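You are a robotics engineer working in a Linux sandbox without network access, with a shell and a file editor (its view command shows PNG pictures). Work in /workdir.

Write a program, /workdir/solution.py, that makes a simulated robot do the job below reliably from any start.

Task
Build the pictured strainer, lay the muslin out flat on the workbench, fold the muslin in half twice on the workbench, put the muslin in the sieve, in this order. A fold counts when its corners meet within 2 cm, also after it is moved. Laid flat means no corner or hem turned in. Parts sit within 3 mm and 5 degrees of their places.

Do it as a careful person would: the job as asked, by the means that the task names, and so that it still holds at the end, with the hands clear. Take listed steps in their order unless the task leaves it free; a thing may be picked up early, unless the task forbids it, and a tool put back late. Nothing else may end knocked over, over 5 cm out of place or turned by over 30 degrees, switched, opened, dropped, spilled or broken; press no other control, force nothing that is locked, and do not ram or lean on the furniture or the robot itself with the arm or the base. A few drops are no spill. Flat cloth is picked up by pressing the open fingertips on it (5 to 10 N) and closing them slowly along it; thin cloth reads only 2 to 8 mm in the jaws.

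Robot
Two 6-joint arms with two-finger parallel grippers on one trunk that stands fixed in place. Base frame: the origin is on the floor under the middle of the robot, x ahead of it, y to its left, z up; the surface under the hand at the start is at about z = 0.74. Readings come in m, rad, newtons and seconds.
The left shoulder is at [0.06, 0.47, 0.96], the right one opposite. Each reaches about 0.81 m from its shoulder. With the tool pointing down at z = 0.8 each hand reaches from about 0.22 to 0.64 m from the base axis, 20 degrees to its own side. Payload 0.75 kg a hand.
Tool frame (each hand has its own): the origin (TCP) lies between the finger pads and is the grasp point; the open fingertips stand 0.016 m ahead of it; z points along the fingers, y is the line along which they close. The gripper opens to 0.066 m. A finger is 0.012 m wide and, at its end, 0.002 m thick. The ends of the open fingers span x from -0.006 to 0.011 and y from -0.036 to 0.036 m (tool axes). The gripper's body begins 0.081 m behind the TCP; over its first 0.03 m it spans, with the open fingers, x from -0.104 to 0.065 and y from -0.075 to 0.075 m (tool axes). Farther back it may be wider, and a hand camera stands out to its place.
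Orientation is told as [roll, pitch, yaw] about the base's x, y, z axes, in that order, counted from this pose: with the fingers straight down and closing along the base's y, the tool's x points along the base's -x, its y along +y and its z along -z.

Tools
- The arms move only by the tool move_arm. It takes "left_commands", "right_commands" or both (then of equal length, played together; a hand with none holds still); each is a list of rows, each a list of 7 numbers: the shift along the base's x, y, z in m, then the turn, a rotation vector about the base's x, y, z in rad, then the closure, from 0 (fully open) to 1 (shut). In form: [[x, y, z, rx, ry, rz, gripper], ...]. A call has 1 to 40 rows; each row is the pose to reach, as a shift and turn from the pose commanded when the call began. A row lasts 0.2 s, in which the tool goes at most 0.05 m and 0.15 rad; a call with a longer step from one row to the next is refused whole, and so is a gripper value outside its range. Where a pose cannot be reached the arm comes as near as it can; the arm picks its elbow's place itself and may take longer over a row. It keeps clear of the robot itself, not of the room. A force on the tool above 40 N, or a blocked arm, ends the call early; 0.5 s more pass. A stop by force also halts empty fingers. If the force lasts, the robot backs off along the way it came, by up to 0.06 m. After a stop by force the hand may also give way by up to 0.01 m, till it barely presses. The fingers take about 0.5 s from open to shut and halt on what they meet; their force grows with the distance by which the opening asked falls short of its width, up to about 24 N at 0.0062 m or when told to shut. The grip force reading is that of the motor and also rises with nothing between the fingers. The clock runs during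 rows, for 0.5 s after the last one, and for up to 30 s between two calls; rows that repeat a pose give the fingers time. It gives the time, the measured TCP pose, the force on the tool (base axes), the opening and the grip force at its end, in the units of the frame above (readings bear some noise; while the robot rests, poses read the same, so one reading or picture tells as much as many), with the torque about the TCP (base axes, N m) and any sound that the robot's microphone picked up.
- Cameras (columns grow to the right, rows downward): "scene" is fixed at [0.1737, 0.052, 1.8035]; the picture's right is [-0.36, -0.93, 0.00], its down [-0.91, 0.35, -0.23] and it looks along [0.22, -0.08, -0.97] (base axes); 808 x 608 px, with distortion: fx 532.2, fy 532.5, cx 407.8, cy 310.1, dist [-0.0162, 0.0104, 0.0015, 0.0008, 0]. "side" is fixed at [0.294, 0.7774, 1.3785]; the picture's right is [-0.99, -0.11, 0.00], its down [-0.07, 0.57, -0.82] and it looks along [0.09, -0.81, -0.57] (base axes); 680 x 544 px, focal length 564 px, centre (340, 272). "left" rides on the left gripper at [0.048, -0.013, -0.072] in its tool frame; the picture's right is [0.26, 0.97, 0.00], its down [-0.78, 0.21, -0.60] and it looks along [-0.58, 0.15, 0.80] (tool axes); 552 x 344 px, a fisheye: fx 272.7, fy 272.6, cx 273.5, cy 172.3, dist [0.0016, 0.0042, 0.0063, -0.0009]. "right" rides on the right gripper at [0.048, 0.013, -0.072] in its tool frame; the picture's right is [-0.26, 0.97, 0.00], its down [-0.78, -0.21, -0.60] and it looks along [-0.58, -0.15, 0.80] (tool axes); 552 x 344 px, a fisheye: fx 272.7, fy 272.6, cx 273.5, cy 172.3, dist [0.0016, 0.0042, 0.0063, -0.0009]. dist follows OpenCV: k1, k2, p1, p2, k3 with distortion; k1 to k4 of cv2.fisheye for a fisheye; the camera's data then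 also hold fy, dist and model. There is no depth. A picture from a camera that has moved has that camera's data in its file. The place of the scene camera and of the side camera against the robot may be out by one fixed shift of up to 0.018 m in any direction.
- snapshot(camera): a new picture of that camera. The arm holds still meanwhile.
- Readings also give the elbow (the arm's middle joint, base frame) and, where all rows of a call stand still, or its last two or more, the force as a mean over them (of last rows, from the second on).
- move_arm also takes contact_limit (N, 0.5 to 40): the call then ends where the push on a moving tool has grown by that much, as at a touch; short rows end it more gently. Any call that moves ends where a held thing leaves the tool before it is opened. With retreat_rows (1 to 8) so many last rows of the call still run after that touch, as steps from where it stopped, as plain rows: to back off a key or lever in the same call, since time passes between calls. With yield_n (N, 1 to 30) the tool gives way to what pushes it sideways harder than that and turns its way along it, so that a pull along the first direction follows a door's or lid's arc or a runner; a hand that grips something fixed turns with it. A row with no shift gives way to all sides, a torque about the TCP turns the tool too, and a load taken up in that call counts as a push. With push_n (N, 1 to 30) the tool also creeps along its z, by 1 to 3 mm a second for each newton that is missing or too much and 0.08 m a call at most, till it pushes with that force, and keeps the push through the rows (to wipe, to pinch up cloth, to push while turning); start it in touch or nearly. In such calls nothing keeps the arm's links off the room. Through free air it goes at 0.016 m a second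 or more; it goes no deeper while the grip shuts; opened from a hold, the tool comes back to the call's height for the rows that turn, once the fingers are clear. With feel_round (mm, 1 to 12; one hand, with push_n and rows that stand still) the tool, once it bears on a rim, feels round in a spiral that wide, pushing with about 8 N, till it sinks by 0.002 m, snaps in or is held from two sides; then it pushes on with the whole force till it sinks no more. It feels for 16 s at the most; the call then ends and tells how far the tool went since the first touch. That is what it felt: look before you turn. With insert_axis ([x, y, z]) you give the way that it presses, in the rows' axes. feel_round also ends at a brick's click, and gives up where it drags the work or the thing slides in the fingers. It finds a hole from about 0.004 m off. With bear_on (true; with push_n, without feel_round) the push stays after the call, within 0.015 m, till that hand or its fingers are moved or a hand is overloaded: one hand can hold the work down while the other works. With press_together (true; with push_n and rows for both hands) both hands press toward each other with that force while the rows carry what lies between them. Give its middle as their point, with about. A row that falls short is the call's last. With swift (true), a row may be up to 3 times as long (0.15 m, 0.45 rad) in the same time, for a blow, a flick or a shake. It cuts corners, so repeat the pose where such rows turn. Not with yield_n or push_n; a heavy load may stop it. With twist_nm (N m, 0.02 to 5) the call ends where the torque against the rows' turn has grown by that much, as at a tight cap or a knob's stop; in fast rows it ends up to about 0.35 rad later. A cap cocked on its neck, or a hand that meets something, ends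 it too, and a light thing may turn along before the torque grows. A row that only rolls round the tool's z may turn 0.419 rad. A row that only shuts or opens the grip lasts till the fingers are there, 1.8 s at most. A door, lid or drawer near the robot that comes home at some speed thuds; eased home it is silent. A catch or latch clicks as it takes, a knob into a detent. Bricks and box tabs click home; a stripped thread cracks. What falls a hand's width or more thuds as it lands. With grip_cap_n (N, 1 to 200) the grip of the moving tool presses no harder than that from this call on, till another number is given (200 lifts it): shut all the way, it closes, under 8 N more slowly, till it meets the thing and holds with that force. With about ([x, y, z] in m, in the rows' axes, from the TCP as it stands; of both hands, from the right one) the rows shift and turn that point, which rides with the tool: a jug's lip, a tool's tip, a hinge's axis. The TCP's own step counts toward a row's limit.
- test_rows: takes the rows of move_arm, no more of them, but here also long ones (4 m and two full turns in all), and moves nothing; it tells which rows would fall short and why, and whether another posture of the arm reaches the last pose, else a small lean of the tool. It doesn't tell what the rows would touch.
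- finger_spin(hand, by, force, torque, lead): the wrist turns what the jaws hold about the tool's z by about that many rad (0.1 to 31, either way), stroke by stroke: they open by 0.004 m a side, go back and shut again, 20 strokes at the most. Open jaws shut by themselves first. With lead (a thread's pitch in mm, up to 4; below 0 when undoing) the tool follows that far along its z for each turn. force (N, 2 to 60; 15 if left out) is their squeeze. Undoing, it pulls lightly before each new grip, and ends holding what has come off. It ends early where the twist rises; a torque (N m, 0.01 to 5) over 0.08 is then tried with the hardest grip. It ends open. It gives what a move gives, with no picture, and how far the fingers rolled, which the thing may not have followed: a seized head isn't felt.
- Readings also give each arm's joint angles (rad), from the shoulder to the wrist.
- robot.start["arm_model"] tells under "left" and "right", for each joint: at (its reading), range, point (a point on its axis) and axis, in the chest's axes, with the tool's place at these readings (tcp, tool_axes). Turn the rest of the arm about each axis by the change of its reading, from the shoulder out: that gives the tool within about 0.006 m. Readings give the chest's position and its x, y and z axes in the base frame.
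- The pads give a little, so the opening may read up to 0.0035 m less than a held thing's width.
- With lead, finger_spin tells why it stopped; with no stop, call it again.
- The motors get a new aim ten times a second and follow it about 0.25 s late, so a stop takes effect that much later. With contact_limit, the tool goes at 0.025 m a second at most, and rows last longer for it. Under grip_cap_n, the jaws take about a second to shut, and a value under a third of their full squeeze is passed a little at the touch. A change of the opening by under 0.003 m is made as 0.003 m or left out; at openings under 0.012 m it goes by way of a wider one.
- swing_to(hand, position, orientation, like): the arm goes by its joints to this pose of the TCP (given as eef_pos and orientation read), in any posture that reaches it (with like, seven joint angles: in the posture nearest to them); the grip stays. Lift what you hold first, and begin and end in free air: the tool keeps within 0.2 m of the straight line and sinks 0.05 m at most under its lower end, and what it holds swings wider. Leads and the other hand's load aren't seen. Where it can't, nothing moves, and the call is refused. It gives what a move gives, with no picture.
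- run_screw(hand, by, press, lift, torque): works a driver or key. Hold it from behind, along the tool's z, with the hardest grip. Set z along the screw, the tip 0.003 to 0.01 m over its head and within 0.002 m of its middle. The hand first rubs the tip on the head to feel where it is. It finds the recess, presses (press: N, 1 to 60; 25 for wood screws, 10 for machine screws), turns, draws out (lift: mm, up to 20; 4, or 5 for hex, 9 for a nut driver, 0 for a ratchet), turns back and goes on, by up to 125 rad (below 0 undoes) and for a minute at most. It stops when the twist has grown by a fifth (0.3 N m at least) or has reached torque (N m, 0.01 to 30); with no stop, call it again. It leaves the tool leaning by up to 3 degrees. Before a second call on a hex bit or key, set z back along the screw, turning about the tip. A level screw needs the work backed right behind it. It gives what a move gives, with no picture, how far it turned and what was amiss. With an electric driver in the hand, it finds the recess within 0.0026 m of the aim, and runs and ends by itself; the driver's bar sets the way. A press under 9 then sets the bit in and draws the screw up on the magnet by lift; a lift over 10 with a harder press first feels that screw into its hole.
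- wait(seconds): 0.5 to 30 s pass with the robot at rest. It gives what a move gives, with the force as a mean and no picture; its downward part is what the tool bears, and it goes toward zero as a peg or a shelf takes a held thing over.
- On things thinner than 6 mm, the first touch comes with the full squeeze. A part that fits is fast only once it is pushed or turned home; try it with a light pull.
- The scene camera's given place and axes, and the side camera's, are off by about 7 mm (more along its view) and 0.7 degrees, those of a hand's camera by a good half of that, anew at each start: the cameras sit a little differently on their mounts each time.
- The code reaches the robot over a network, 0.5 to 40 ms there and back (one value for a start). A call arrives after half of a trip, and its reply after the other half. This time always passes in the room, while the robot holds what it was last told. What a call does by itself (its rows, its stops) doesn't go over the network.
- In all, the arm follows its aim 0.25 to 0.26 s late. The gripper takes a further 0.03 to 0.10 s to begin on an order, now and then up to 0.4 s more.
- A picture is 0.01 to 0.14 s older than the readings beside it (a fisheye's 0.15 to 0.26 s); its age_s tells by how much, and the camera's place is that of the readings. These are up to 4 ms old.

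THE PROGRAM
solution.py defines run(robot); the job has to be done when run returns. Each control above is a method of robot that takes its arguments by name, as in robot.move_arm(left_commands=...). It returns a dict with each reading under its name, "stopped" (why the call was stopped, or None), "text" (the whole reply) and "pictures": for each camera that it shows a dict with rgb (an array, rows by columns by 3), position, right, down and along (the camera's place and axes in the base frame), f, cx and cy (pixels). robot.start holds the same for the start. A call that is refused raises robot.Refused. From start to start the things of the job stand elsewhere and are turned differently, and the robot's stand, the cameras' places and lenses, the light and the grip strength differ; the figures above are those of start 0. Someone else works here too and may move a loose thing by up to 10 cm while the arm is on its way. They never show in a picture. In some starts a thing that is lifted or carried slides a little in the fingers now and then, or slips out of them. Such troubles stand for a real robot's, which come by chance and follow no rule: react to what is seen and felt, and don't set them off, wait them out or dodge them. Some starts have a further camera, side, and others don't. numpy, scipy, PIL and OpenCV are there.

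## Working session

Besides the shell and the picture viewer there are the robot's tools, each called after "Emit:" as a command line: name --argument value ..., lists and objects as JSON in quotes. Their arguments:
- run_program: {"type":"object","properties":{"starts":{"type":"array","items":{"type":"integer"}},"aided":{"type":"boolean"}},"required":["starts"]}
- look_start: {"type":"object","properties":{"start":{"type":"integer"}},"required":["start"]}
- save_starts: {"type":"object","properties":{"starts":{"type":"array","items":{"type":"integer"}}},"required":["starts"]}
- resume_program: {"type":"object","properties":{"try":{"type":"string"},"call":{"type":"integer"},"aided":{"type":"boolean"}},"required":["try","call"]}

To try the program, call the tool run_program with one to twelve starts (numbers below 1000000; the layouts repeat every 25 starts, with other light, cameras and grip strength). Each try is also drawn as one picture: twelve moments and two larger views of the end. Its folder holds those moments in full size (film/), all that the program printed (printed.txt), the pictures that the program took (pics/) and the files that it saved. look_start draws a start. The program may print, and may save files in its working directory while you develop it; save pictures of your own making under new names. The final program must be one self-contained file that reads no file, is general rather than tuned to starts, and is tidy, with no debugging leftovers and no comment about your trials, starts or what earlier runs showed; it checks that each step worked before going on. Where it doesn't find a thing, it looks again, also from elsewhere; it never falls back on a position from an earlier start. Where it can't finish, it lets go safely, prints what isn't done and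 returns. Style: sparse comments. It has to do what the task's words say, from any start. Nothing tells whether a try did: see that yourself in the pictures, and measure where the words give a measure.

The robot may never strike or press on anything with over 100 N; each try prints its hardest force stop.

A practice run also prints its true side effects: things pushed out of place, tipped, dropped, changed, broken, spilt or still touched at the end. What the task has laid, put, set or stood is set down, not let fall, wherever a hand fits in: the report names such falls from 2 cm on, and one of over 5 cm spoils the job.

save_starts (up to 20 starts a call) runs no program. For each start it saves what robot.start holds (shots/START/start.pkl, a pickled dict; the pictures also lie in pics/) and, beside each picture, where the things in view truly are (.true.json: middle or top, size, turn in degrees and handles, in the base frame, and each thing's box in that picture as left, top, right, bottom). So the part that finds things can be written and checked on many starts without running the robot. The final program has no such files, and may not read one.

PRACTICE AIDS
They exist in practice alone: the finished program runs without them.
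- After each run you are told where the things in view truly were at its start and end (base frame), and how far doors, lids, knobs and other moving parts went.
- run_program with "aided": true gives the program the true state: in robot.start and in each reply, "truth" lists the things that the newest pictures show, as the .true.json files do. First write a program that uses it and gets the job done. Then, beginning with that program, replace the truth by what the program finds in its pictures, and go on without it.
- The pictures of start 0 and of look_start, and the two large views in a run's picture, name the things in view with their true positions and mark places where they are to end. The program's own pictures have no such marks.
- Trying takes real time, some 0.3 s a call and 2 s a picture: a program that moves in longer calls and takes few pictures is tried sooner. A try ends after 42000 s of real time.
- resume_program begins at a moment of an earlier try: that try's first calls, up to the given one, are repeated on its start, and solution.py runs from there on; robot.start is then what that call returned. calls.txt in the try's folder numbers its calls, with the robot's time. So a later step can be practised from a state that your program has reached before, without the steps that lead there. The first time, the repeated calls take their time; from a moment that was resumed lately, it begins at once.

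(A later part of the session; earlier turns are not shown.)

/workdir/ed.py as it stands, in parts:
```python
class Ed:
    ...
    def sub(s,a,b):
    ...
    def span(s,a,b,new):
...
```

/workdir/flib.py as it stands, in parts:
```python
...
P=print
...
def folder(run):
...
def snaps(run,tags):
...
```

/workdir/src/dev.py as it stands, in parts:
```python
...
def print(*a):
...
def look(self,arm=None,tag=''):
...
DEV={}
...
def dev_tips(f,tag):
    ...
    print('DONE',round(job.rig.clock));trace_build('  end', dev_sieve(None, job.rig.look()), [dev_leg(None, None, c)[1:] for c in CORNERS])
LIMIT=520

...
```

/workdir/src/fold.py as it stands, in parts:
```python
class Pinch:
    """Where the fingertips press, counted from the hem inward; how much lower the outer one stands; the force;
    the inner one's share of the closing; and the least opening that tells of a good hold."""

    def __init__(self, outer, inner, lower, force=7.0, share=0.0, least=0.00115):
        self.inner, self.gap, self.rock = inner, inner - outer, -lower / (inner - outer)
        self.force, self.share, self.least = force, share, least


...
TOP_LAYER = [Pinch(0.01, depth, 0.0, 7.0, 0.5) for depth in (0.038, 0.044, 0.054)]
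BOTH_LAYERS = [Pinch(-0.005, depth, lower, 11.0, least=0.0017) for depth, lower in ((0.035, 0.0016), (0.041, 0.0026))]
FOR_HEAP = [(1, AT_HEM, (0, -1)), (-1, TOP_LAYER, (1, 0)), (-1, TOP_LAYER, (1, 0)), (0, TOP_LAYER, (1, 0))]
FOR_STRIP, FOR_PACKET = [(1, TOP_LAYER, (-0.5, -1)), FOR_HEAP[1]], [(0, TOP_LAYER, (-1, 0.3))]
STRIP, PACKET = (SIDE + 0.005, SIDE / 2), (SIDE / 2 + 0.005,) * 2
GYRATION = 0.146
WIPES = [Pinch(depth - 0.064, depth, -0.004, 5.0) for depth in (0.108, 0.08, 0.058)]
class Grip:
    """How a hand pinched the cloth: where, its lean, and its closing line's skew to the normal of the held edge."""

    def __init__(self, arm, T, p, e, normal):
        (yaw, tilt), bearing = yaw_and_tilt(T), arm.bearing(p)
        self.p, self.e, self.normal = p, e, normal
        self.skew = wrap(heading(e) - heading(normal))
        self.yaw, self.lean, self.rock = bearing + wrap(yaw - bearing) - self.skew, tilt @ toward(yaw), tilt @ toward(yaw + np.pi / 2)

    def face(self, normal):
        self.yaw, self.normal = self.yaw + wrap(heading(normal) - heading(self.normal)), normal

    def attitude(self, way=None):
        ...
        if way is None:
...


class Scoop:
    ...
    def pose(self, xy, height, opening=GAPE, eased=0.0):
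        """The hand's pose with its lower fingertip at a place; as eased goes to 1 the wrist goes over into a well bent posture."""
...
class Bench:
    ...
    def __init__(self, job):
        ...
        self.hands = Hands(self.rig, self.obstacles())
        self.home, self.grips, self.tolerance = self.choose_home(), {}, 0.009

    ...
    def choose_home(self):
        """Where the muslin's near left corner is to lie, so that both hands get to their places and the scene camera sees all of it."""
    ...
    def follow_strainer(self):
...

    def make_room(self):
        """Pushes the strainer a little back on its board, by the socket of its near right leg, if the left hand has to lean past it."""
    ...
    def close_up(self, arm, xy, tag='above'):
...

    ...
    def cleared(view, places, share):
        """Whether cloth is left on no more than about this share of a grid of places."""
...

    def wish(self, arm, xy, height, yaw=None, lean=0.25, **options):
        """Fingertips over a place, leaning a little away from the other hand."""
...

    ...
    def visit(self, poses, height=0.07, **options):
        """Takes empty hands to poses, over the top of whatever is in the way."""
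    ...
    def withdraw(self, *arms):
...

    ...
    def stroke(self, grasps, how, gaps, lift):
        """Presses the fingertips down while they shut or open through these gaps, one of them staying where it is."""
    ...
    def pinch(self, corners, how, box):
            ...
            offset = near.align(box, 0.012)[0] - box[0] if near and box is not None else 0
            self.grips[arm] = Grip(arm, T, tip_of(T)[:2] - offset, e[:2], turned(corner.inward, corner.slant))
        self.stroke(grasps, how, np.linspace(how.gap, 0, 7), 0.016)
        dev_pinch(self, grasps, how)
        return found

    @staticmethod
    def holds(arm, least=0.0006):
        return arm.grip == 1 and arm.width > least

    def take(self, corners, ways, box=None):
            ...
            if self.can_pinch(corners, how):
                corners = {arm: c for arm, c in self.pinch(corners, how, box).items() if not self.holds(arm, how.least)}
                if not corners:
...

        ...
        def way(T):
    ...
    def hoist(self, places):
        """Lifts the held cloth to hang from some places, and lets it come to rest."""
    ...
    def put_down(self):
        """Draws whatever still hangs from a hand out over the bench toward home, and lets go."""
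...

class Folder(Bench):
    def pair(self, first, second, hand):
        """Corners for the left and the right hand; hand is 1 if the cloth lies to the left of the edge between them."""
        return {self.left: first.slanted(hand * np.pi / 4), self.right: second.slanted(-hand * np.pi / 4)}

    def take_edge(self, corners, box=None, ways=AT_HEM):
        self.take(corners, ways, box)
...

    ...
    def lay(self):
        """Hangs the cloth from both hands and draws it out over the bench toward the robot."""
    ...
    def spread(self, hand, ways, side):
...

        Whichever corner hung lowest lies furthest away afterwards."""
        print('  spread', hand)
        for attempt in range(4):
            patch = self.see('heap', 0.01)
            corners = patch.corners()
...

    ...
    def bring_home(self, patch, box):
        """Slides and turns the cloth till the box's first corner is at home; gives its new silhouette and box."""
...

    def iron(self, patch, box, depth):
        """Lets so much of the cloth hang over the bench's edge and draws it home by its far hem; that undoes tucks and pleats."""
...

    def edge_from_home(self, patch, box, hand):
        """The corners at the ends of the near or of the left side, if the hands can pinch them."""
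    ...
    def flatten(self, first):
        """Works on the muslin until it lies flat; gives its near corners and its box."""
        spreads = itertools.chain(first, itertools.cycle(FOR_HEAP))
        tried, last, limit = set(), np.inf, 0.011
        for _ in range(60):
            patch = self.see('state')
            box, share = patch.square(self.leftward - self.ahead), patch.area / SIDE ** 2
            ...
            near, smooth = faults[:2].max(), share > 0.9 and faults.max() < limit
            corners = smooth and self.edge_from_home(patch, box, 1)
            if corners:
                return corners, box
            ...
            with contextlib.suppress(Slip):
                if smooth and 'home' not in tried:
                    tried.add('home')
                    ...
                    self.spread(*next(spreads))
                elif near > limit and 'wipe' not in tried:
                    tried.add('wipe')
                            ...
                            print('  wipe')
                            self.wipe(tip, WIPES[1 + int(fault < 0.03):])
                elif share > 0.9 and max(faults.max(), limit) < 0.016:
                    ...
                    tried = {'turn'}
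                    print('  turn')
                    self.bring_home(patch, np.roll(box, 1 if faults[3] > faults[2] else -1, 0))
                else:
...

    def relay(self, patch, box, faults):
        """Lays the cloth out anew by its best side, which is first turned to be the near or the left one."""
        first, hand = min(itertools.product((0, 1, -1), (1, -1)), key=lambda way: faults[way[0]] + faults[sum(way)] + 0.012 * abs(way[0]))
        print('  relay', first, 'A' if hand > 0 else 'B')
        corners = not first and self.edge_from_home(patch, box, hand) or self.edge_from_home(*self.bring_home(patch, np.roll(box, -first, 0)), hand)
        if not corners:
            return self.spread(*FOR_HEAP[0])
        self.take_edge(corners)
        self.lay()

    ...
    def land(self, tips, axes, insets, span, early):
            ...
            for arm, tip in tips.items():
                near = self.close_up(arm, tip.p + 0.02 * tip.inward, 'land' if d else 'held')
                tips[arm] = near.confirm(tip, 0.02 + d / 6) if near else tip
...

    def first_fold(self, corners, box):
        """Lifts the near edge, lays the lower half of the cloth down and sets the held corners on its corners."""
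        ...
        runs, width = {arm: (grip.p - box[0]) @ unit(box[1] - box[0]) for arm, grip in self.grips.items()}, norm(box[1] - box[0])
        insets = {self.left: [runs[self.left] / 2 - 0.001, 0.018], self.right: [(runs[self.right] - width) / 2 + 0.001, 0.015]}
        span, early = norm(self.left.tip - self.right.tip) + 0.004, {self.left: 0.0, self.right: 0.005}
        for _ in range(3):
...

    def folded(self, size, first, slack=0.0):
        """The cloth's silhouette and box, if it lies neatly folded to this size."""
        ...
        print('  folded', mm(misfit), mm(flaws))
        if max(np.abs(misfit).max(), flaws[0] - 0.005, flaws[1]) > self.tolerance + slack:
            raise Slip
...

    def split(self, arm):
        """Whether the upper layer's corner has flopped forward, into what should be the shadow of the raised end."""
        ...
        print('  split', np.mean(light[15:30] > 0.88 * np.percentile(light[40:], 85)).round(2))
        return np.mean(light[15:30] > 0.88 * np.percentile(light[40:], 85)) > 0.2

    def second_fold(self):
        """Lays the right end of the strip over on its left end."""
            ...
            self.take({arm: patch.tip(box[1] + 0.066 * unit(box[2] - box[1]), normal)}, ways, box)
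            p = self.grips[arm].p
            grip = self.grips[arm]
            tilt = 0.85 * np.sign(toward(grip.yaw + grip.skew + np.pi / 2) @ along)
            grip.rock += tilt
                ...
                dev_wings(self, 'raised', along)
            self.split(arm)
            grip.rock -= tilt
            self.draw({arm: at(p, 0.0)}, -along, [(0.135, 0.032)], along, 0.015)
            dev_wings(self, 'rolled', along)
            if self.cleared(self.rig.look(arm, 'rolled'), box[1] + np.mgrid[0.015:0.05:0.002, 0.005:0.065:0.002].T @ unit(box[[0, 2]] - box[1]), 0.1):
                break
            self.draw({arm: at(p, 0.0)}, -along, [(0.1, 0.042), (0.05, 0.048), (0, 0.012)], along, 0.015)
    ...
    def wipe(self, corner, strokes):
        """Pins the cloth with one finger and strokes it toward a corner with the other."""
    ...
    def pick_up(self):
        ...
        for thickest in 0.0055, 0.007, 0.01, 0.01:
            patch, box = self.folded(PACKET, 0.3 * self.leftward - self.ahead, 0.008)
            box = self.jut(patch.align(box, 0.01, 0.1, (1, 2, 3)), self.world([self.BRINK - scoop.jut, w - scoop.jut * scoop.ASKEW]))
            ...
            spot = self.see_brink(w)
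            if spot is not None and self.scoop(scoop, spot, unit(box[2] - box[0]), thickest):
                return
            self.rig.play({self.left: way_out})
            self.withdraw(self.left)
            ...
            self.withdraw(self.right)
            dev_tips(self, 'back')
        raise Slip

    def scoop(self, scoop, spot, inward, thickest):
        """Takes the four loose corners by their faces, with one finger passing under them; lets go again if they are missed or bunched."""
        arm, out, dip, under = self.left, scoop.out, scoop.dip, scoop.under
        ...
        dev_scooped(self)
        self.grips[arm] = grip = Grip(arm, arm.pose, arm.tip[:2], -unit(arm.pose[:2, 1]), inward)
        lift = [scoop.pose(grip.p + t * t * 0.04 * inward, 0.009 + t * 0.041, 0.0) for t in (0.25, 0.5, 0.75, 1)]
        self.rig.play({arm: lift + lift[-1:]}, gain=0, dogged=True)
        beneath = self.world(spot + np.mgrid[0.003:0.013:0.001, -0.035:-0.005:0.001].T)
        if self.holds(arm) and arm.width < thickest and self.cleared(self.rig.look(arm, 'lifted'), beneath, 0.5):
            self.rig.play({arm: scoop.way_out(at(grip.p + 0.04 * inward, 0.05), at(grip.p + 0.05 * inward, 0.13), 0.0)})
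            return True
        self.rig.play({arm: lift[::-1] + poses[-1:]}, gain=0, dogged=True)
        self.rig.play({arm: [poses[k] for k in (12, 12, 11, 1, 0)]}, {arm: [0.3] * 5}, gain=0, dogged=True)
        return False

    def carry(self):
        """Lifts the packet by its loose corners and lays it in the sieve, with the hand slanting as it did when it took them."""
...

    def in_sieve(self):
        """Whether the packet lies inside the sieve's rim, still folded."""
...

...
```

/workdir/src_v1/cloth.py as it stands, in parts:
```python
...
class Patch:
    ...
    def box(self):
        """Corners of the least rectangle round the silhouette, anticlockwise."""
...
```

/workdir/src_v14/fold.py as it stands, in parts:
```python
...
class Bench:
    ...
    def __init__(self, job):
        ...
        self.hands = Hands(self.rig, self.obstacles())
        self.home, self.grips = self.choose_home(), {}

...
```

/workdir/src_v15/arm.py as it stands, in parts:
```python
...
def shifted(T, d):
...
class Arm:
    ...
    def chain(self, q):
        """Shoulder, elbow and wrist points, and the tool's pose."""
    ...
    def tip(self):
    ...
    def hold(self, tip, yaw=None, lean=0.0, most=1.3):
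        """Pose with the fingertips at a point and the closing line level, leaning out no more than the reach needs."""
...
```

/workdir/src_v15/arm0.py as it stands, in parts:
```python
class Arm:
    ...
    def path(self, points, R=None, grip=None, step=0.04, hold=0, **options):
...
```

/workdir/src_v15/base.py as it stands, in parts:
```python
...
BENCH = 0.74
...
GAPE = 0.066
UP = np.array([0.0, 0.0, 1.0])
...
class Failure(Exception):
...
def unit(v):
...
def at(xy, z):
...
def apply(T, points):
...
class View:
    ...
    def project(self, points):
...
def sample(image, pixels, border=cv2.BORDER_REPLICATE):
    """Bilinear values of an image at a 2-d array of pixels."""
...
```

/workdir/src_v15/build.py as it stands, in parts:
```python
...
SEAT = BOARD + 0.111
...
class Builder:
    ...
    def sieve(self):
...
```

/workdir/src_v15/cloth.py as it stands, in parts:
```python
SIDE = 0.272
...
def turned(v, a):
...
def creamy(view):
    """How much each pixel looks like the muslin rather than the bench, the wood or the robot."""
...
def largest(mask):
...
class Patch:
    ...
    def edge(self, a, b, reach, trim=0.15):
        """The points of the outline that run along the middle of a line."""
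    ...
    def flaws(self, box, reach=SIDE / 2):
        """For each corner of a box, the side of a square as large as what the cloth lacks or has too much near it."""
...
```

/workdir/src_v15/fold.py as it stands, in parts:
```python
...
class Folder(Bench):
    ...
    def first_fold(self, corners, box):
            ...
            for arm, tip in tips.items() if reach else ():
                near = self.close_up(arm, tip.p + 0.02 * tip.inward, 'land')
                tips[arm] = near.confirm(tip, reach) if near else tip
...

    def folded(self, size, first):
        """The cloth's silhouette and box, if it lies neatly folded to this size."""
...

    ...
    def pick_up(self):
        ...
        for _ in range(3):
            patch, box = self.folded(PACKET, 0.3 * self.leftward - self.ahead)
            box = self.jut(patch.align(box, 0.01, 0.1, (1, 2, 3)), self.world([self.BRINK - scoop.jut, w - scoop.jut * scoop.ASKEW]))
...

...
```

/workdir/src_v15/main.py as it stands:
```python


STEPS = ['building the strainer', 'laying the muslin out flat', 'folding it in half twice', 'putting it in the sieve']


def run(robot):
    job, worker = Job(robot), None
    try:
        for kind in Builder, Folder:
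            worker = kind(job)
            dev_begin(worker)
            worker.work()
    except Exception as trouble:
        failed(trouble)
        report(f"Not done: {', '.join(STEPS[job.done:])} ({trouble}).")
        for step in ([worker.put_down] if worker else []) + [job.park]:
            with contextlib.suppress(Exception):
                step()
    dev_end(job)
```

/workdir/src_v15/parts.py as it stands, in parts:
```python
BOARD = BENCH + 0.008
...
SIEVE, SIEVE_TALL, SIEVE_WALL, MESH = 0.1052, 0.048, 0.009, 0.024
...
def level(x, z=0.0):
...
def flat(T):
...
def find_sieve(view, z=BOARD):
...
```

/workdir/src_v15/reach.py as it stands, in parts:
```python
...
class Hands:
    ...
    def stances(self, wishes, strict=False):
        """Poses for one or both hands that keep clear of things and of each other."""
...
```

```bash
cd /workdir && cat strip.py; cat smoke.py | head -120; cat mk.sh
```

```text
"""strip.py [out]: the program without development code."""
import ast,re,sys
FILES='base edges arm reach parts calib cloth job build fold main'.split()
t=''.join(open(f'/workdir/src/{f}.py').read() for f in FILES)
def devcall(n):
    if not isinstance(n,ast.Call): return False
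    f=n.func
    while isinstance(f,(ast.Attribute,ast.Call)): f=f.value if isinstance(f,ast.Attribute) else f.func
    return isinstance(f,ast.Name) and (f.id in('print','trace_build','side','failed','DEV') or f.id.startswith('dev_'))
def dev(s):
    if isinstance(s,ast.Expr): return devcall(s.value)
    if isinstance(s,ast.Assign) and len(s.targets)==1:
        return ast.unparse(s.targets[0]) in('self.counts','self.view','self.angles') or ast.unparse(s.targets[0]).startswith('DEV')
    if isinstance(s,(ast.If,ast.For)): return not s.orelse and all(map(dev,s.body))
    return False
lines=t.split('\n');kill=set()
for n in ast.walk(ast.parse(t)):
    if isinstance(n,ast.stmt) and dev(n): kill|=set(range(n.lineno-1,n.end_lineno))
t='\n'.join(l for i,l in enumerate(lines) if i not in kill)
def edit(t,fn):
    while True:
        lines=t.split('\n');off=[0]
        for l in lines: off.append(off[-1]+len(l)+1)
        pos=lambda n:(off[n.lineno-1]+n.col_offset,off[n.end_lineno-1]+n.end_col_offset)
        for n in ast.walk(ast.parse(t)):
            r=fn(n,pos,t)
            if r: t=t[:r[0]]+r[2]+t[r[1]:];break
        else: return t
TAGGED={'look':1,'see':0,'close_up':2,'see_packet':1}
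def istag(a): return isinstance(a,ast.Constant) and isinstance(a.value,str) or isinstance(a,ast.Name) and a.id=='tag'
def fn(n,pos,t):
    if isinstance(n,ast.Call):
        if isinstance(n.func,ast.Name) and n.func.id=='var': return *pos(n),t[slice(*pos(n.args[1]))]
        if isinstance(n.func,ast.Attribute) and n.func.attr in TAGGED and any(map(istag,n.args)):
            args=[t[slice(*pos(a))] for a in n.args if not istag(a)]
            if args==['None']: args=[]
            return pos(n.func)[1],pos(n)[1],'('+', '.join(args)+')'
t=edit(t,fn)
t=re.sub(r", tag='\w*'",'',t).replace(' and dev_count()','').replace('report(','print(')
t=re.sub(r'\n{4,}','\n\n\n',t).rstrip()+'\n'
out=sys.argv[1] if len(sys.argv)>1 else '/workdir/solution.py'
open(out,'w').write(t);compile(t,out,'exec')
tree=ast.parse(t);used={n.id for n in ast.walk(tree) if isinstance(n,ast.Name) and isinstance(n.ctx,ast.Load)}|{n.attr for n in ast.walk(tree) if isinstance(n,ast.Attribute) and isinstance(n.ctx,ast.Load)}
made={n.name for n in ast.walk(tree) if isinstance(n,(ast.FunctionDef,ast.ClassDef))}|{n.id for n in ast.walk(tree) if isinstance(n,ast.Name) and isinstance(n.ctx,ast.Store)}|{n.attr for n in ast.walk(tree) if isinstance(n,ast.Attribute) and isinstance(n.ctx,ast.Store)}|{(a.asname or a.name) for n in ast.walk(tree) if isinstance(n,(ast.Import,ast.ImportFrom)) for a in n.names}|{n.arg for n in ast.walk(tree) if isinstance(n,ast.arg)}|{n.name for n in ast.walk(tree) if isinstance(n,ast.ExceptHandler)}
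import builtins
print('lines',t.count('\n'),'unused',sorted(x for x in made-used if x and not x.startswith('_')))
print('undefined',sorted({n.id for n in ast.walk(tree) if isinstance(n,ast.Name)}-made-set(dir(builtins))))
print('long',sum(len(l)>160 for l in t.split('\n')))
# runs the cloth pipeline on recorded pictures (by tag) with mock kinematics, to catch exceptions
from flib import *
import random,traceback,collections
os.makedirs('/tmp/mock_start0',exist_ok=True);os.chdir('/tmp/mock_start0')
run=sys.argv[1];f=folder(run);pool=collections.defaultdict(list)
for r in sys.argv[1:]:
    for v in snaps(r,[':']): pool[v.cam,v.tag].append(v);pool[v.cam,None].append(v)
cnt=collections.Counter()
def look(self,arm=None,tag=''):
    cam=arm.name if arm else 'scene';tag=tag or sys._getframe(1).f_code.co_name;fr=sys._getframe(2)
    if tag=='folded' and fr.f_locals['size'][0]<.2: tag='fold2'
    L=pool[cam,tag] or pool[cam,{'folded':'strip'}.get(tag)] or pool[cam,None];v=L[cnt[cam,tag]%len(L)];cnt[cam,tag]+=1;LOG.append(1)
    if isinstance(v.truth,dict): v.truth=list(v.truth.values())
    note_truth(v.truth);return v
Rig.look=look;side=lambda *a:0;Rig.allows=lambda *a:True
OUT=[];print=lambda *a:OUT.append(' '.join(map(str,a)))
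import flib;flib.print=print;flib.side=side;flib.save_state=lambda *a:0
job=f.job;job.calibrate=job.park;flib.Job=lambda r:job;Builder.legs=Builder.sieve=lambda s:None
if os.environ.get('DO'):
    job.park();f.withdraw()
    try: exec(os.environ['DO'])
    except Exception: traceback.print_exc()
else: run_(job.rig.robot)
P(' '.join(o.split()[0] if not o.startswith(('FAIL','  SLIP')) and not os.environ.get('V') else '\n'+o[:300] for o in OUT))
#!/bin/bash
cd /workdir; cat src/base.py src/edges.py src/arm.py src/reach.py src/parts.py src/calib.py $(ls src/cloth.py 2>/dev/null) src/job.py $(ls src/build.py src/fold.py 2>/dev/null) "$@" > solution.py; python3 -m py_compile solution.py
```

```bash
cd /workdir && cp -r src src_v16 && cat > e1.py <<'EOF'
from ed import *
with Ed('fold.py') as e:
    e.sub('''the inner one's share of the closing; and the least opening that tells of a good hold."""

    def __init__(self, outer, inner, lower, force=7.0, share=0.0, least=0.00115):''','''the inner one's share of the closing; and the openings between which the hold is good."""

    def __init__(self, outer, inner, lower, force=7.0, share=0.0, good=(0.00115, GAPE)):''')
    e.sub('self.force, self.share, self.least = force, share, least','self.force, self.share, self.good = force, share, good')
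    e.sub('11.0, least=0.0017) for depth, lower in ((0.035, 0.0016), (0.041, 0.0026))]','11.0, good=(0.0017, 0.0065)) for depth, lower in ((0.035, 0.0016), (0.041, 0.0026), (0.041, 0.0005))]')
    e.sub('STRIP, PACKET = (SIDE + 0.005, SIDE / 2), (SIDE / 2 + 0.005,) * 2','STRIP, PACKET = (SIDE + 0.004, SIDE / 2 - 0.002), (SIDE / 2 + 0.006,) * 2')
    e.sub('''    """How a hand pinched the cloth: where, its lean, and its closing line's skew to the normal of the held edge."""

    def __init__(self, arm, T, p, e, normal):''','''    """How a hand pinched the cloth: where, how deep, its lean, and its closing line's skew to the normal of the held edge."""

    def __init__(self, arm, T, p, e, normal, depth):''')
    e.sub('self.p, self.e, self.normal = p, e, normal','self.p, self.e, self.normal, self.depth = p, e, normal, depth')
    e.sub('turned(corner.inward, corner.slant))\n','turned(corner.inward, corner.slant), how.inner)\n')
    e.sub('-unit(arm.pose[:2, 1]), inward)\n','-unit(arm.pose[:2, 1]), inward, scoop.BITE)\n')
    e.sub('self.home, self.grips, self.tolerance = self.choose_home(), {}, 0.009','self.home, self.grips = self.choose_home(), {}')
    e.sub('''    def holds(arm, least=0.0006):
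        return arm.grip == 1 and arm.width > least''','''    def holds(arm, least=0.0006, most=GAPE):
        return arm.grip == 1 and least < arm.width < most''')
    e.sub('if not self.holds(arm, how.least)}','if not self.holds(arm, *how.good)}')
    e.sub('''class Folder(Bench):
    def pair(''','''class Folder(Bench):
    def __init__(self, job):
        super().__init__(job)
        self.tolerance, self.creased = 0.0, np.zeros(4)

    def pair(''')
    e.sub('''        print('  spread', hand)
''','''        print('  spread', hand)
        self.creased = np.array([1, 1, 0, 0])
''')
    e.sub('''    def iron(self, patch, box, depth):''','''    def turn(self, patch, box, first):
        """Brings another corner of the cloth home."""
        print('  turn', first)
        self.creased = np.roll(self.creased, -first)
        return self.bring_home(patch, np.roll(box, -first, 0))

    def iron(self, patch, box, depth):''')
    e.sub('''        """Works on the muslin until it lies flat; gives its near corners and its box."""
        spreads = itertools.chain(first, itertools.cycle(FOR_HEAP))
        tried, last, limit = set(), np.inf, 0.011''','''        """Works on the muslin until it lies flat; gives its near corners and its box.

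        Corners that have been pinched tend to curl under, so they are kept on the side that is to be held."""
        spreads = itertools.chain(first, itertools.cycle(FOR_HEAP))
        tried, last, limit, turns = set(), np.inf, 0.011, 3''')
    e.sub('''            corners = smooth and self.edge_from_home(patch, box, 1)
''','''            back = turns and min((0, 1, -1), key=lambda k: np.roll(self.creased, -k)[2:].sum())
            corners = smooth and not back and self.edge_from_home(patch, box, 1)
''')
    e.sub('''                if smooth and 'home' not in tried:''','''                if smooth and back:
                    tried, turns = set(), turns - 1
                    self.turn(patch, box, back)
                elif smooth and 'home' not in tried:''')
    e.sub("elif near > limit and 'wipe' not in tried:","elif limit < near < 0.025 and 'wipe' not in tried:")
    e.sub("self.wipe(tip, WIPES[1 + int(fault < 0.03):])","self.wipe(tip, WIPES[2:])")
    e.sub('''                    print('  turn')
                    self.bring_home(patch, np.roll(box, 1 if faults[3] > faults[2] else -1, 0))''','''                    self.turn(patch, box, -1 if faults[3] > faults[2] else 1)''')
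    e.sub('''        first, hand = min(itertools.product((0, 1, -1), (1, -1)), key=lambda way: faults[way[0]] + faults[sum(way)] + 0.012 * abs(way[0]))''',
'''        costs = faults - 0.012 * self.creased
        first, hand = min(itertools.product((0, 1, -1), (1, -1)), key=lambda way: costs[way[0]] + costs[sum(way)] + 0.012 * abs(way[0]))''')
    e.sub('self.edge_from_home(*self.bring_home(patch, np.roll(box, -first, 0)), hand)','self.edge_from_home(*self.turn(patch, box, first), hand)')
    e.sub('''        self.take_edge(corners)
        self.lay()''','''        self.creased = np.r_[1, 1, self.creased[[2, -hand]]]
        self.take_edge(corners)
        self.lay()''')
    e.sub('''        insets = {self.left: [runs[self.left] / 2 - 0.001, 0.018], self.right: [(runs[self.right] - width) / 2 + 0.001, 0.015]}
''','''        insets = {arm: np.array([runs[arm], self.grips[arm].depth]) / 2 + more
                  for arm, more in zip(self.rig.arms, ([-0.001, 0.006], [0.001 - width / 2, 0.003]))}
''')
    e.sub('def folded(self, size, first, slack=0.0):','def folded(self, size, first):')
    e.sub('if max(np.abs(misfit).max(), flaws[0] - 0.005, flaws[1]) > self.tolerance + slack:','if max(np.abs(misfit).max(), flaws.max() + 0.001) > self.tolerance:')
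    e.sub("np.percentile(light[40:], 85)) > 0.2\n","np.percentile(light[40:], 85)) > 0.6\n")
    e.sub('''            self.split(arm)
''','''            split = self.split(arm)
''')
    e.sub('''            if self.cleared(self.rig.look(arm, 'rolled'), box[1] + np.mgrid[0.015:0.05:0.002, 0.005:0.065:0.002].T @ unit(box[[0, 2]] - box[1]), 0.1):
''','''            vacated = box[1] + np.mgrid[0.015:0.05:0.002, 0.005:0.065:0.002].T @ unit(box[[0, 2]] - box[1])
            if not split and self.cleared(self.rig.look(arm, 'rolled'), vacated, 0.1):
''')
    e.sub('''            p = self.grips[arm].p
            grip = self.grips[arm]
''','''            grip, p = self.grips[arm], self.grips[arm].p
''')
    e.sub('self.folded(PACKET, 0.3 * self.leftward - self.ahead, 0.008)','self.folded(PACKET, 0.3 * self.leftward - self.ahead)')
    e.sub('''            if spot is not None and self.scoop(scoop, spot, unit(box[2] - box[0]), thickest):
                return
''','''            held, whole = (False, False) if spot is None else self.scoop(scoop, spot, unit(box[2] - box[0]), thickest)
            if whole:
                return
''')
    e.sub('''            dev_tips(self, 'back')
''','''            dev_tips(self, 'back')
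            if held:
                break
''')
    e.sub('''        """Takes the four loose corners by their faces, with one finger passing under them; lets go again if they are missed or bunched."""''',
'''        """Takes the loose corners by their faces, with one finger passing under them.

        Tells whether they were held without bunching, and whether no layer stayed behind; otherwise it has let go again."""''')
    e.sub('''        if self.holds(arm) and arm.width < thickest and self.cleared(self.rig.look(arm, 'lifted'), beneath, 0.5):''',
'''        held = self.holds(arm, most=thickest)
        if held and self.cleared(self.rig.look(arm, 'lifted'), beneath, 0.5):''')
    e.sub('''0.13), 0.0)})
            return True''','''0.13), 0.0)})
            return True, True''')
    e.sub('''{arm: [0.3] * 5}, gain=0, dogged=True)
        return False''','''{arm: [0.3] * 5}, gain=0, dogged=True)
        return held, False''')
EOF
python3 e1.py; cat ed.py; cat src/reach.py
```

```text
class Ed:
    def __init__(s,name): s.name='/workdir/src/'+name;s.t=open(s.name).read()
    def __enter__(s): return s
    def __exit__(s,e,*a):
        if not e: open(s.name,'w').write(s.t)
    def sub(s,a,b):
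        assert s.t.count(a)==1,(s.t.count(a),a);s.t=s.t.replace(a,b)
    def span(s,a,b,new):
        i=s.t.index(a);j=s.t.index(b,i) if b else len(s.t);s.t=s.t[:i]+new+s.t[j:]


# The hand as boxes in the tool's frame: fingers, knuckles, rail, both camera mounts and wrist.
HAND_BOXES = np.array([[[-0.011, -0.024, -0.025], [0.011, 0.024, -0.005]], [[-0.022, -0.05, -0.081], [0.022, 0.05, -0.03]],
                       [[-0.037, -0.075, -0.115], [0.037, 0.075, -0.081]], [[0.0, -0.028, -0.1], [0.066, 0.028, -0.06]],
                       [[-0.108, -0.03, -0.14], [0.0, 0.03, -0.078]], [[-0.04, -0.045, -0.24], [0.04, 0.045, -0.115]]])
HAND_PLAY = np.array([0, 0, 0, 0, 0.013, 0.003])
HAND_CORNERS = np.array([[box[i, 0], box[j, 1], box[k, 2]] for box in HAND_BOXES for i in (0, 1) for j in (0, 1) for k in (0, 1)])


def tilted(yaw, tilt):
    """Orientations with the fingers turned by yaw about the vertical and then swung out by the level vector tilt."""
    yaw, tilt = np.atleast_1d(yaw), np.atleast_2d(tilt)
    return rot(at(tilt[:, ::-1] * [1, -1], 0.0)) @ rot(yaw[:, None] * UP) @ DOWN


def yaw_and_tilt(T):
    tilt = unit(T[:2, 2]) * np.arccos(np.clip(-T[2, 2], -1, 1))
    return heading(DOWN @ tilted(0.0, tilt)[0].T @ -T[:3, 0]), tilt


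def tip_of(T):
    return apply(T, [0, 0, TIP])


def rocked(T, e, angle):
    """T turned about its fingertips so that the finger on the side of e goes down."""
    R = rot(angle * np.cross(UP, e)) @ T[:3, :3]
    return frame(R, tip_of(T) - TIP * R[:, 2])


def span_at(height):
    """How far out from the shoulder the wrist gets at a height above it."""
    steep = HIGH[1] + KINK - 0.02
    drop = UPPER * np.cos(steep) - height
    hanging = UPPER * np.sin(steep) + np.sqrt(np.maximum(FORE ** 2 - drop ** 2, 0))
    return np.where(drop > 0.04, hanging, np.sqrt(np.maximum(0.596 ** 2 - height ** 2, 0)))


def gap_to(T, points):
    local = apply(inv(T), points[norm(points - T[:3, 3]) < 0.3])[:, None]
    beyond = np.maximum(HAND_BOXES[:, 0] - local, local - HAND_BOXES[:, 1])
    return (norm(np.maximum(beyond, 0)) + np.minimum(beyond.max(-1), 0) - HAND_PLAY).min(initial=1.0)


def clearance(T, points):
    """How far a hand stays from the bench, from the robot's own stand and from some points."""
    x, _, z = apply(T, HAND_CORNERS[8:]).T
    return min(gap_to(T, points), z.min() - BENCH + 0.004, np.maximum(x - 0.172, z - 0.89).min())


def forearms_gap(arms, poses):
    lines = [np.linspace(*arm.chain(arm.ik(T))[0][1:], 9) for arm, T in zip(arms, poses)]
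    return min(gap_to(poses[0], lines[1]) - 0.04, gap_to(poses[1], lines[0]) - 0.04, norm(lines[0][:, None] - lines[1]).min() - 0.08)


def hand_gaps(first, second):
    """For all pairs of two hands' poses, the widest gap that a plane between them leaves."""
    line = second[0, :3, 3] - first[0, :3, 3]
    if norm(line[:2]) > 0.4:
        return np.ones((len(first), len(second)))
    turn, rise = (a.ravel() for a in np.meshgrid(heading(line) + np.arange(-0.9, 1, 0.3), np.arange(-0.9, 1, 0.225)))
    normals = at((toward(turn) * np.cos(rise)).T, np.sin(rise))
    a, b = (np.float32((HAND_CORNERS @ T[:, :3, :3].transpose(0, 2, 1) + T[:, None, :3, 3]) @ normals.T) for T in (first, second))
    return (b.min(1)[None] - a.max(1)[:, None]).max(-1)


class Wish:
    """A place for the fingertips with the yaw and tilt that would suit best.

    With level the closing line stays level; work gives the poses that the hand will take there, which must be free too."""

    def __init__(self, tip, yaw, tilt, level=False, last=None, turns=(-1.2, 1.2), flip=False, work=lambda T: [T]):
        self.tip, self.yaw, self.tilt = tip, yaw, np.asarray(tilt, float)
        self.level, self.last, self.turns, self.flip, self.work = level, last, turns, flip, work


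class Hands:
    """Leads the fingertips along paths, turning and leaning the hands as reach and obstacles demand."""

    def __init__(self, rig, obstacles):
        self.rig, self.obstacles = rig, obstacles

    def options(self, arm, wish):
        """Poses for a wish with their costs and shortfalls, the cheapest first."""
        bearing, tilt = arm.bearing(wish.tip), wish.tilt
        yaw = np.clip(wish.yaw, bearing - 2.65, bearing + 2.65)
        step = 0.1 if wish.level else 0.2
        yaws = yaw + step * np.arange(round(wish.turns[0] / step), round(wish.turns[1] / step) + 1)
        yaws = np.r_[yaws, [bearing] * int(yaws[0] < bearing < yaws[-1]), *[yaws + a for a in (-np.pi, np.pi) if wish.flip]]
        yaws = yaws[np.abs(yaws - bearing) < 2.7]
        if wish.level:
            yaws, leans = (g.ravel() for g in np.meshgrid(yaws, np.arange(-0.95, 0.96, 0.05)))
            tilts = toward(yaws).T * leans[:, None]
        else:
            tilts = [lean * toward(bearing + np.arange(-1.2, 1.21, 0.2)).T for lean in np.arange(0.1, 1.7, 0.1)]
            tilts += [tilt + r * toward(np.arange(8) * np.pi / 4).T for r in (0.1, 0.25)]
            tilts = np.vstack([tilt, [0, 0], *tilts] + ([wish.last[1]] if wish.last else []))
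            yaws, tilts = np.repeat(yaws, len(tilts)), np.tile(tilts, (len(yaws), 1))
        R = tilted(yaws, tilts)
        pads = wish.tip - TIP * R[:, :, 2] + 0.005 * np.abs(R[:, 2, :1]) * UP
        wrist = pads - R @ (PAD + [0, 0, HAND]) - arm.shoulder
        short = np.maximum(norm(wrist[:, :2]) - np.minimum(span_at(wrist[:, 2] - 0.035 * wish.level), span_at(wrist[:, 2]) - 0.012 * wish.level), 0)
        pads -= short[:, None] * at(unit(wrist[:, :2]), 0.0)
        cost = np.abs(wrap(yaws - yaw, np.pi)) + 0.6 * (np.abs(yaws - yaw) > np.pi / 2) + norm(tilts - tilt) + 100 * short + arm.awkward(R, pads)
        if wish.last:
            cost += 0.5 * np.abs(yaws - wish.last[0]) + 0.7 * norm(tilts - wish.last[1])
        best = np.argsort(cost)[:400]
        poses = np.tile(np.eye(4), (len(best), 1, 1))
        poses[:, :3, :3], poses[:, :3, 3] = R[best], pads[best]
        return cost[best], poses, short[best]

    def stances(self, wishes, strict=False):
        """Poses for one or both hands that keep clear of things and of each other."""
        arms = self.rig.arms
        costs, poses, shorts = zip(*(self.options(arm, wishes[arm]) if arm in wishes else (np.zeros(1), arm.pose[None], np.zeros(1)) for arm in arms))
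        gaps = hand_gaps(*poses)
        total, rooms = costs[0][:, None] + costs[1] + 200 * np.maximum(0.014 - gaps, 0), {}
        while True:
            pair = np.unravel_index(np.argmin(total), total.shape)
            chosen = [poses[0][pair[0]], poses[1][pair[1]]]
            if not np.isfinite(total[pair]):
                raise Failure('a place is out of reach')
            fresh = [k for k, arm in enumerate(arms) if arm in wishes and (arm, pair[k]) not in rooms]
            for k in fresh:
                work = wishes[arms[k]].work(chosen[k])
                room = rooms[arms[k], pair[k]] = min(min(clearance(T, self.obstacles), float(arms[k].reaches(T))) for T in work)
                cost = 40 * max(0.012 - room, 0) + 300 * max(0.004 - room, 0) + 2 * (room <= 0) if arms[k].reaches(chosen[k]) else np.inf
                (total.T if k else total)[pair[k]] += cost
            if not fresh:
                if pair in rooms or len(rooms) > 900:
                    break
                rooms[pair] = forearms_gap(arms, chosen)
                total[pair] += 200 * max(0.012 - rooms[pair], 0)
        if strict and (gaps[pair] < 0.007 or any(shorts[k][pair[k]] > 0.003 or rooms.get((arm, pair[k]), 1) < 0.001 for k, arm in enumerate(arms))):
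            raise Failure('a place is out of reach')
        return {arm: T for arm, T in zip(arms, chosen) if arm in wishes}

    def route(self, routes):
        """Each route lists places for the fingertips and ends in a pose; gives poses in which the hands turn evenly on the way."""
        places = {arm: np.array([arm.tip, *way, tip_of(T)]) for arm, (way, T) in routes.items()}
        marks = np.r_[0, np.cumsum(np.max([norm(np.diff(p, axis=0)) for p in places.values()], 0) + 1e-6)]
        times = np.concatenate([[0]] + [np.linspace(a, b, int(np.ceil((b - a) / 0.04)) + 1)[1:] for a, b in zip(marks, marks[1:])])
        steps = [{arm: arm.pose for arm in routes}] + [{arm: T for arm, (_, T) in routes.items()}] * (len(times) - 1)

        def attitude(arm, T):
            yaw, tilt = yaw_and_tilt(T)
            return np.r_[arm.bearing(T[:3, 3]) + wrap(yaw - arm.bearing(T[:3, 3])), tilt]

        def swept(A, B):
            return [between(A, B, t) for t in (0, 0.35, 0.7)]

        def wish(arm, i, neighbour, careful):
            first, final, last = (attitude(arm, steps[k][arm]) for k in (0, -1, neighbour))
            now = first + np.clip(1.4 * times[i] / marks[-1] - 0.15, 0, 1) * (final - first)
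            now += 0.6 * careful * (last - now)
            return Wish(np.array([np.interp(times[i], marks, c) for c in places[arm].T]), now[0], now[1:], last=(last[0], last[1:]),
                        work=lambda T: swept(T, steps[neighbour][arm]) if careful else [T])

        inner = range(1, len(times) - 1)
        for i in inner:
            steps[i] = self.stances({arm: wish(arm, i, i - 1, False) for arm in routes})
        for side in (1, -1):
            for i in inner[::-side]:
                tight = {arm: min(clearance(T, self.obstacles) for T in swept(steps[i][arm], steps[i + side][arm])) < 0.002 for arm in routes}
                if any(tight.values()):
                    steps[i] = self.stances({arm: wish(arm, i, i + side, tight[arm]) for arm in routes})
        return {arm: [step[arm] for step in steps[1:]] for arm in routes}

    def travel(self, routes, step=0.04, **options):
        return self.rig.move(self.route(routes), step, **options)
```

```bash
cd /workdir && cat > e2.py <<'EOF'
from ed import *
with Ed('fold.py') as e:
    e.span('    def in_sieve(self):',None,'''    def over_sieve(self):
        """The square millimetres of the sieve that the muslin covers, counted from the sieve's middle."""
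        view, grid = self.rig.look(None, 'final'), np.mgrid[-0.13:0.13:0.001, -0.13:0.13:0.001].T
        cloth = sample(creamy(view), view.project(at(apply(self.job.stand, at(grid, 0.0)), SEAT + MESH + 0.01)))
        mask = largest((cloth > 0.5) & (np.abs(grid).max(-1) < SIEVE))
        return np.zeros((0, 2)) if mask is None else grid[mask]

    def in_sieve(self):
        """Whether the packet lies inside the sieve's rim, still folded."""
        cells = self.over_sieve()
        share, on_rim = len(cells) * 4e-6 / SIDE ** 2, np.sum(np.abs(cells).max(-1) > SIEVE - 0.002)
        print('  in sieve', round(share, 2), on_rim)
        return 0.9 < share < 1.17 and on_rim < 100

    def fetch(self):
        """Takes the muslin back to the bench if it is in the sieve."""
        arm = self.left
        for how in TOP_LAYER[1:] * 2:
            cells = self.over_sieve()
            if len(cells) < 3000:
                return
            spot = apply(self.job.stand, at(np.clip(np.median(cells, 0), -0.06, 0.06), 0.0))[:2]
            T = self.hands.stances({arm: self.wish(arm, spot, SEAT + MESH - BENCH, lean=0.0, level=True)})[arm]
            self.grips[arm], e = Grip(arm, T, spot, T[:2, 1], T[:2, 1], how.inner), T[:3, 1]
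            self.visit({arm: shifted(T, 0.08 * UP)}, grip=0.3)
            self.stroke({arm: (shifted(T, how.gap / 2 * e), e)}, how, np.linspace(how.gap, 0, 7), 0.03)
            print('  fetch', round(arm.width * 1000, 1))
            with contextlib.suppress(Slip):
                self.hoist({arm: at(spot, 0.4)})
            self.put_down()

    def work(self):
        """Flattens, folds and stows the muslin; begins again, a little less strictly, wherever it has come out untidy."""
        self.make_room()
        self.withdraw()
        first = []
        for attempt in range(12):
            self.job.done, self.tolerance = 1, 0.0075 + 0.0001 * attempt ** 2
            try:
                corners, box = self.flatten(first)
                self.job.done, first = 2, FOR_STRIP
                self.first_fold(corners, box)
                self.second_fold()
                dev_tips(self, 'fold2')
                self.job.done, first = 3, FOR_PACKET
                self.pick_up()
                self.carry()
                self.withdraw()
                dev_tips(self, 'end')
                if self.in_sieve() and dev_enough(self):
                    return
            except Slip:
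                self.put_down()
            self.follow_strainer()
            self.fetch()
        raise Failure('the muslin keeps coming undone')
''')
    e.sub("near = self.close_up(arm, tip.p + 0.02 * tip.inward, 'land' if d else 'held')","near = self.close_up(arm, tip.p + 0.02 * tip.inward, 'land')")
with Ed('dev.py') as e:
    e.sub('LIMIT=520','''LIMIT=1000
def dev_enough(f):
    print('ACCEPT',round(f.rig.clock));return f.rig.clock>DEV['limit']-260''')
EOF
python3 e2.py && sed -i "s/.replace(' and dev_count()','')/.replace(' and dev_count()','').replace(' and dev_enough(self)','')/" strip.py && ./mk.sh src/dev.py src/main.py && cat flib.py | head -60 && cat > t101.py <<'EOF'
from flib import *
import glob
out=[]
for d in sorted(glob.glob('/workdir/runs/07[78]_start*')+glob.glob('/workdir/runs/083_start*')):
    r=os.path.basename(d)
    try: f=folder(r)
    except Exception as e: continue
    vs=[v for v in snaps(r,['state']) if v.cam=='scene'][:2]
    row=[]
    for v in vs:
        f.rig.look=lambda *a,v=v:v
        sv,seen=find_sieve(v,SEAT);f.job.stand=level(flat(sv),BOARD)
        row.append((len(f.over_sieve()),round(float(seen),2)))
    for v in snaps(r,['final']):
        f.rig.look=lambda *a,v=v:v;row.append(('F',len(f.over_sieve()),round(float(find_sieve(v,SEAT)[1]),2)))
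    P(r,row)
EOF
python3 t101.py
```

```text
# offline Folder from a run's built.pkl
import sys,os,pickle,glob,json,numpy as np
P=print
from sheet import sheet
_src=open('/workdir/mock.py').read()
exec(open('/workdir/solution.py').read().replace('def run(robot)','def run_(robot)'))
exec(_src[_src.index('class Mock'):_src.index('robot=Mock()')])
print=P
def folder(run):
    global n;n=int(run.split("start")[1])%25
    job=Job(Mock());load_state(job,f'/workdir/runs/{run}/built.pkl');f=Folder(job);f.G=job.stand@inv(true_stand());return f
def snaps(run,tags):
    for n in sorted(glob.glob(f'/workdir/runs/{run}/snap*.pkl')):
        cam,tag,pic,T=pickle.load(open(n,'rb'))
        if any(t in cam+':'+tag for t in tags):
            v=View(pic);v.pose=pic.get('pose',v.pose);v.truth={t['name']:t for t in T[::-1]};v.number=int(n[-7:-4]);v.tag=tag;v.cam=cam;v.state=pic.get('state');yield v
def tc(f,v):
    m=np.array(v.truth['muslin']['own_corners']);c=apply(f.G,m);c[:,2]=m[:,2];return c
def sync(f,v):
    s=v.truth.get('drip stand') or v.truth.get('sieve')
    if s and 'centre' in s: f.job.stand=f.G@level([*s['centre'][:2],np.radians(s['yaw']+90)],BOARD)
import re
def nums(s): return [int(x) for x in re.findall(r'-?\d+',s)]
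def load(run,n):
    cam,tag,pic,T=pickle.load(open(f'/workdir/runs/{run}/snap{n:03d}.pkl','rb'));v=View(pic);v.pose=pic.get('pose',v.pose);v.truth={t['name']:t for t in T[::-1]};v.tag=tag;v.state=pic.get('state');v.cam=cam;v.number=n;return v
077_start50 [(0, 0.81), (0, 0.81)]
077_start51 [(198, 0.64), (193, 0.64), ('F', 20521, 0.49)]
077_start52 [(0, 0.79), (0, 0.8), ('F', 19574, 0.81)]
077_start54 [(0, 0.69), (0, 0.71), ('F', 13009, 0.68)]
077_start56 [(0, 0.64), (0, 0.68), ('F', 21755, 0.71)]
077_start57 [(0, 0.74), (0, 0.77), ('F', 19473, 0.47)]
077_start59 [(1457, 0.73), (1010, 0.74)]
077_start60 [(4459, 0.77), (4451, 0.77), ('F', 20331, 0.74)]
077_start62 [(0, 0.73), (0, 0.74), ('F', 19270, 0.74)]
077_start63 [(0, 0.7), (0, 0.69)]
077_start65 [(0, 0.62), (0, 0.66)]
077_start66 [(0, 0.52), (0, 0.53), ('F', 17553, 0.51)]
078_start100 [(0, 0.65), (0, 0.64), ('F', 20225, 0.41)]
078_start101 [(0, 0.62), (0, 0.59), ('F', 19424, 0.45)]
078_start103 [(0, 0.57), (0, 0.55), ('F', 19296, 0.57)]
078_start104 [(0, 0.64), (0, 0.67)]
078_start106 [(0, 0.7), (0, 0.7), ('F', 19818, 0.74)]
078_start109 [(112, 0.69), (83, 0.69), ('F', 19765, 0.67)]
078_start113 [(0, 0.73), (0, 0.74), ('F', 19697, 0.83)]
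078_start115 [(0, 0.78), (0, 0.77), ('F', 18982, 0.68)]
078_start116 [(0, 0.79), (0, 0.76)]
078_start119 [(14, 0.82), (0, 0.81), ('F', 19187, 0.33)]
078_start120 [(56, 0.72), (51, 0.71), ('F', 19418, 0.71)]
078_start122 [(0, 0.55), (0, 0.62)]
083_start127 [(0, 0.63), (0, 0.63), ('F', 19141, 0.66)]
083_start130 [(600, 0.72), (511, 0.68)]
083_start132 [(12, 0.65), (12, 0.63)]
083_start133 [(0, 0.7), (0, 0.74), ('F', 19511, 0.26)]
083_start135 [(0, 0.66), (0, 0.63)]
083_start136 [(234, 0.74), (277, 0.75)]
083_start137 [(214, 0.88), (201, 0.87)]
083_start139 [(0, 0.66), (0, 0.66), ('F', 19688, 0.65)]
083_start142 [(12, 0.71), (9, 0.71), ('F', 22105, 0.68)]
083_start143 [(0, 0.6), (0, 0.59)]
083_start146 [(57, 0.59), (0, 0.54), ('F', 19963, 0.29)]
083_start148 [(12, 0.7), (9, 0.71), ('F', 19983, 0.66)]
```

```bash
cd /workdir && cat > t102.py <<'EOF'
from flib import *
ims=[]
for r in ['077_start60','077_start59','083_start130','083_start146']:
    f=folder(r)
    for v in [v for v in snaps(r,['state']) if v.cam=='scene'][:1]+list(snaps(r,['final']))[:1]:
        f.rig.look=lambda *a,v=v:v
        if v.tag=='state': sv,seen=find_sieve(v,SEAT);f.job.stand=level(flat(sv),BOARD)
        grid=np.mgrid[-0.13:0.13:0.001,-0.13:0.13:0.001].T
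        px=v.project(at(apply(f.job.stand,at(grid,0.0)),SEAT+MESH+0.01))
        im=cv2.remap(v.rgb,np.float32(px[...,0]),np.float32(px[...,1]),1);c=sample(creamy(v),px)
        ims.append(np.hstack([im,np.uint8(np.dstack([c]*3)*255)]))
while len(ims)%2: ims.append(ims[0]*0)
cv2.imwrite('v/a.png',np.vstack([np.hstack(ims[i:i+2]) for i in range(0,len(ims),2)])[...,::-1])
EOF
python3 t102.py; grep -n "def find_sieve" -A22 src/parts.py; grep -n "def tints" -A16 src/*.py | head -30
```

```text
185:def find_sieve(view, z=BOARD):
186-    a, b, _ = ROOM.draw(view, z + 0.035, tints(view)).transpose(2, 0, 1)
187-    straw = ramp(a, 0.22, 0.3) * ramp(b, -0.22, -0.32) * ramp(b, -0.85, -0.7)
188-    guess = peak(disc_mean(straw, 0, 0.11) - 0.5 * disc_mean(straw, 0.14, 0.16))
189-    T = level([*guess, 0], z)
190-    for span, turn in ((0.021, np.pi / 4), (0.012, 0.06)):
191-        T, seen = locate(view, sieve_outline(apply(inv(T), view.eye)), flat(T), z, span, turn, step=span / 7)
192-    return upright(T), seen
src/parts.py:132:def tints(view):
src/parts.py-133-    """Redness, blueness and brightness of each pixel, counted from those of the green bench."""
src/parts.py-134-    if not hasattr(view, 'tint'):
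src/parts.py-135-        log = np.log(cv2.GaussianBlur(view.rgb.astype(np.float32), (0, 0), 0.8) + 8)
src/parts.py-136-        t = np.dstack([log[..., 0] - log[..., 1], log[..., 2] - log[..., 1], log[..., 1]])
src/parts.py-137-        green = t[(t[..., 0] + t[..., 1] < -0.17) & (t[..., 0] < -0.05) & (t[..., 1] < 0.05) & (t[..., 2] > 4.0)]
src/parts.py-138-        green = green if len(green) > 500 else np.float32([[-0.2, -0.14, 5.0]])
src/parts.py-139-        view.tint = t - np.median(green[green[:, 0] < np.percentile(green[:, 0], 5) + 0.13], 0)
src/parts.py-140-    return view.tint
src/parts.py-141-
src/parts.py-142-
src/parts.py-143-def ramp(value, low, high):
src/parts.py-144-    return np.clip((value - low) / (high - low), 0, 1)
src/parts.py-145-
src/parts.py-146-
src/parts.py-147-def disc_mean(image, inner, outer):
src/parts.py-148-    n = int(outer / ROOM.step) + 1
```

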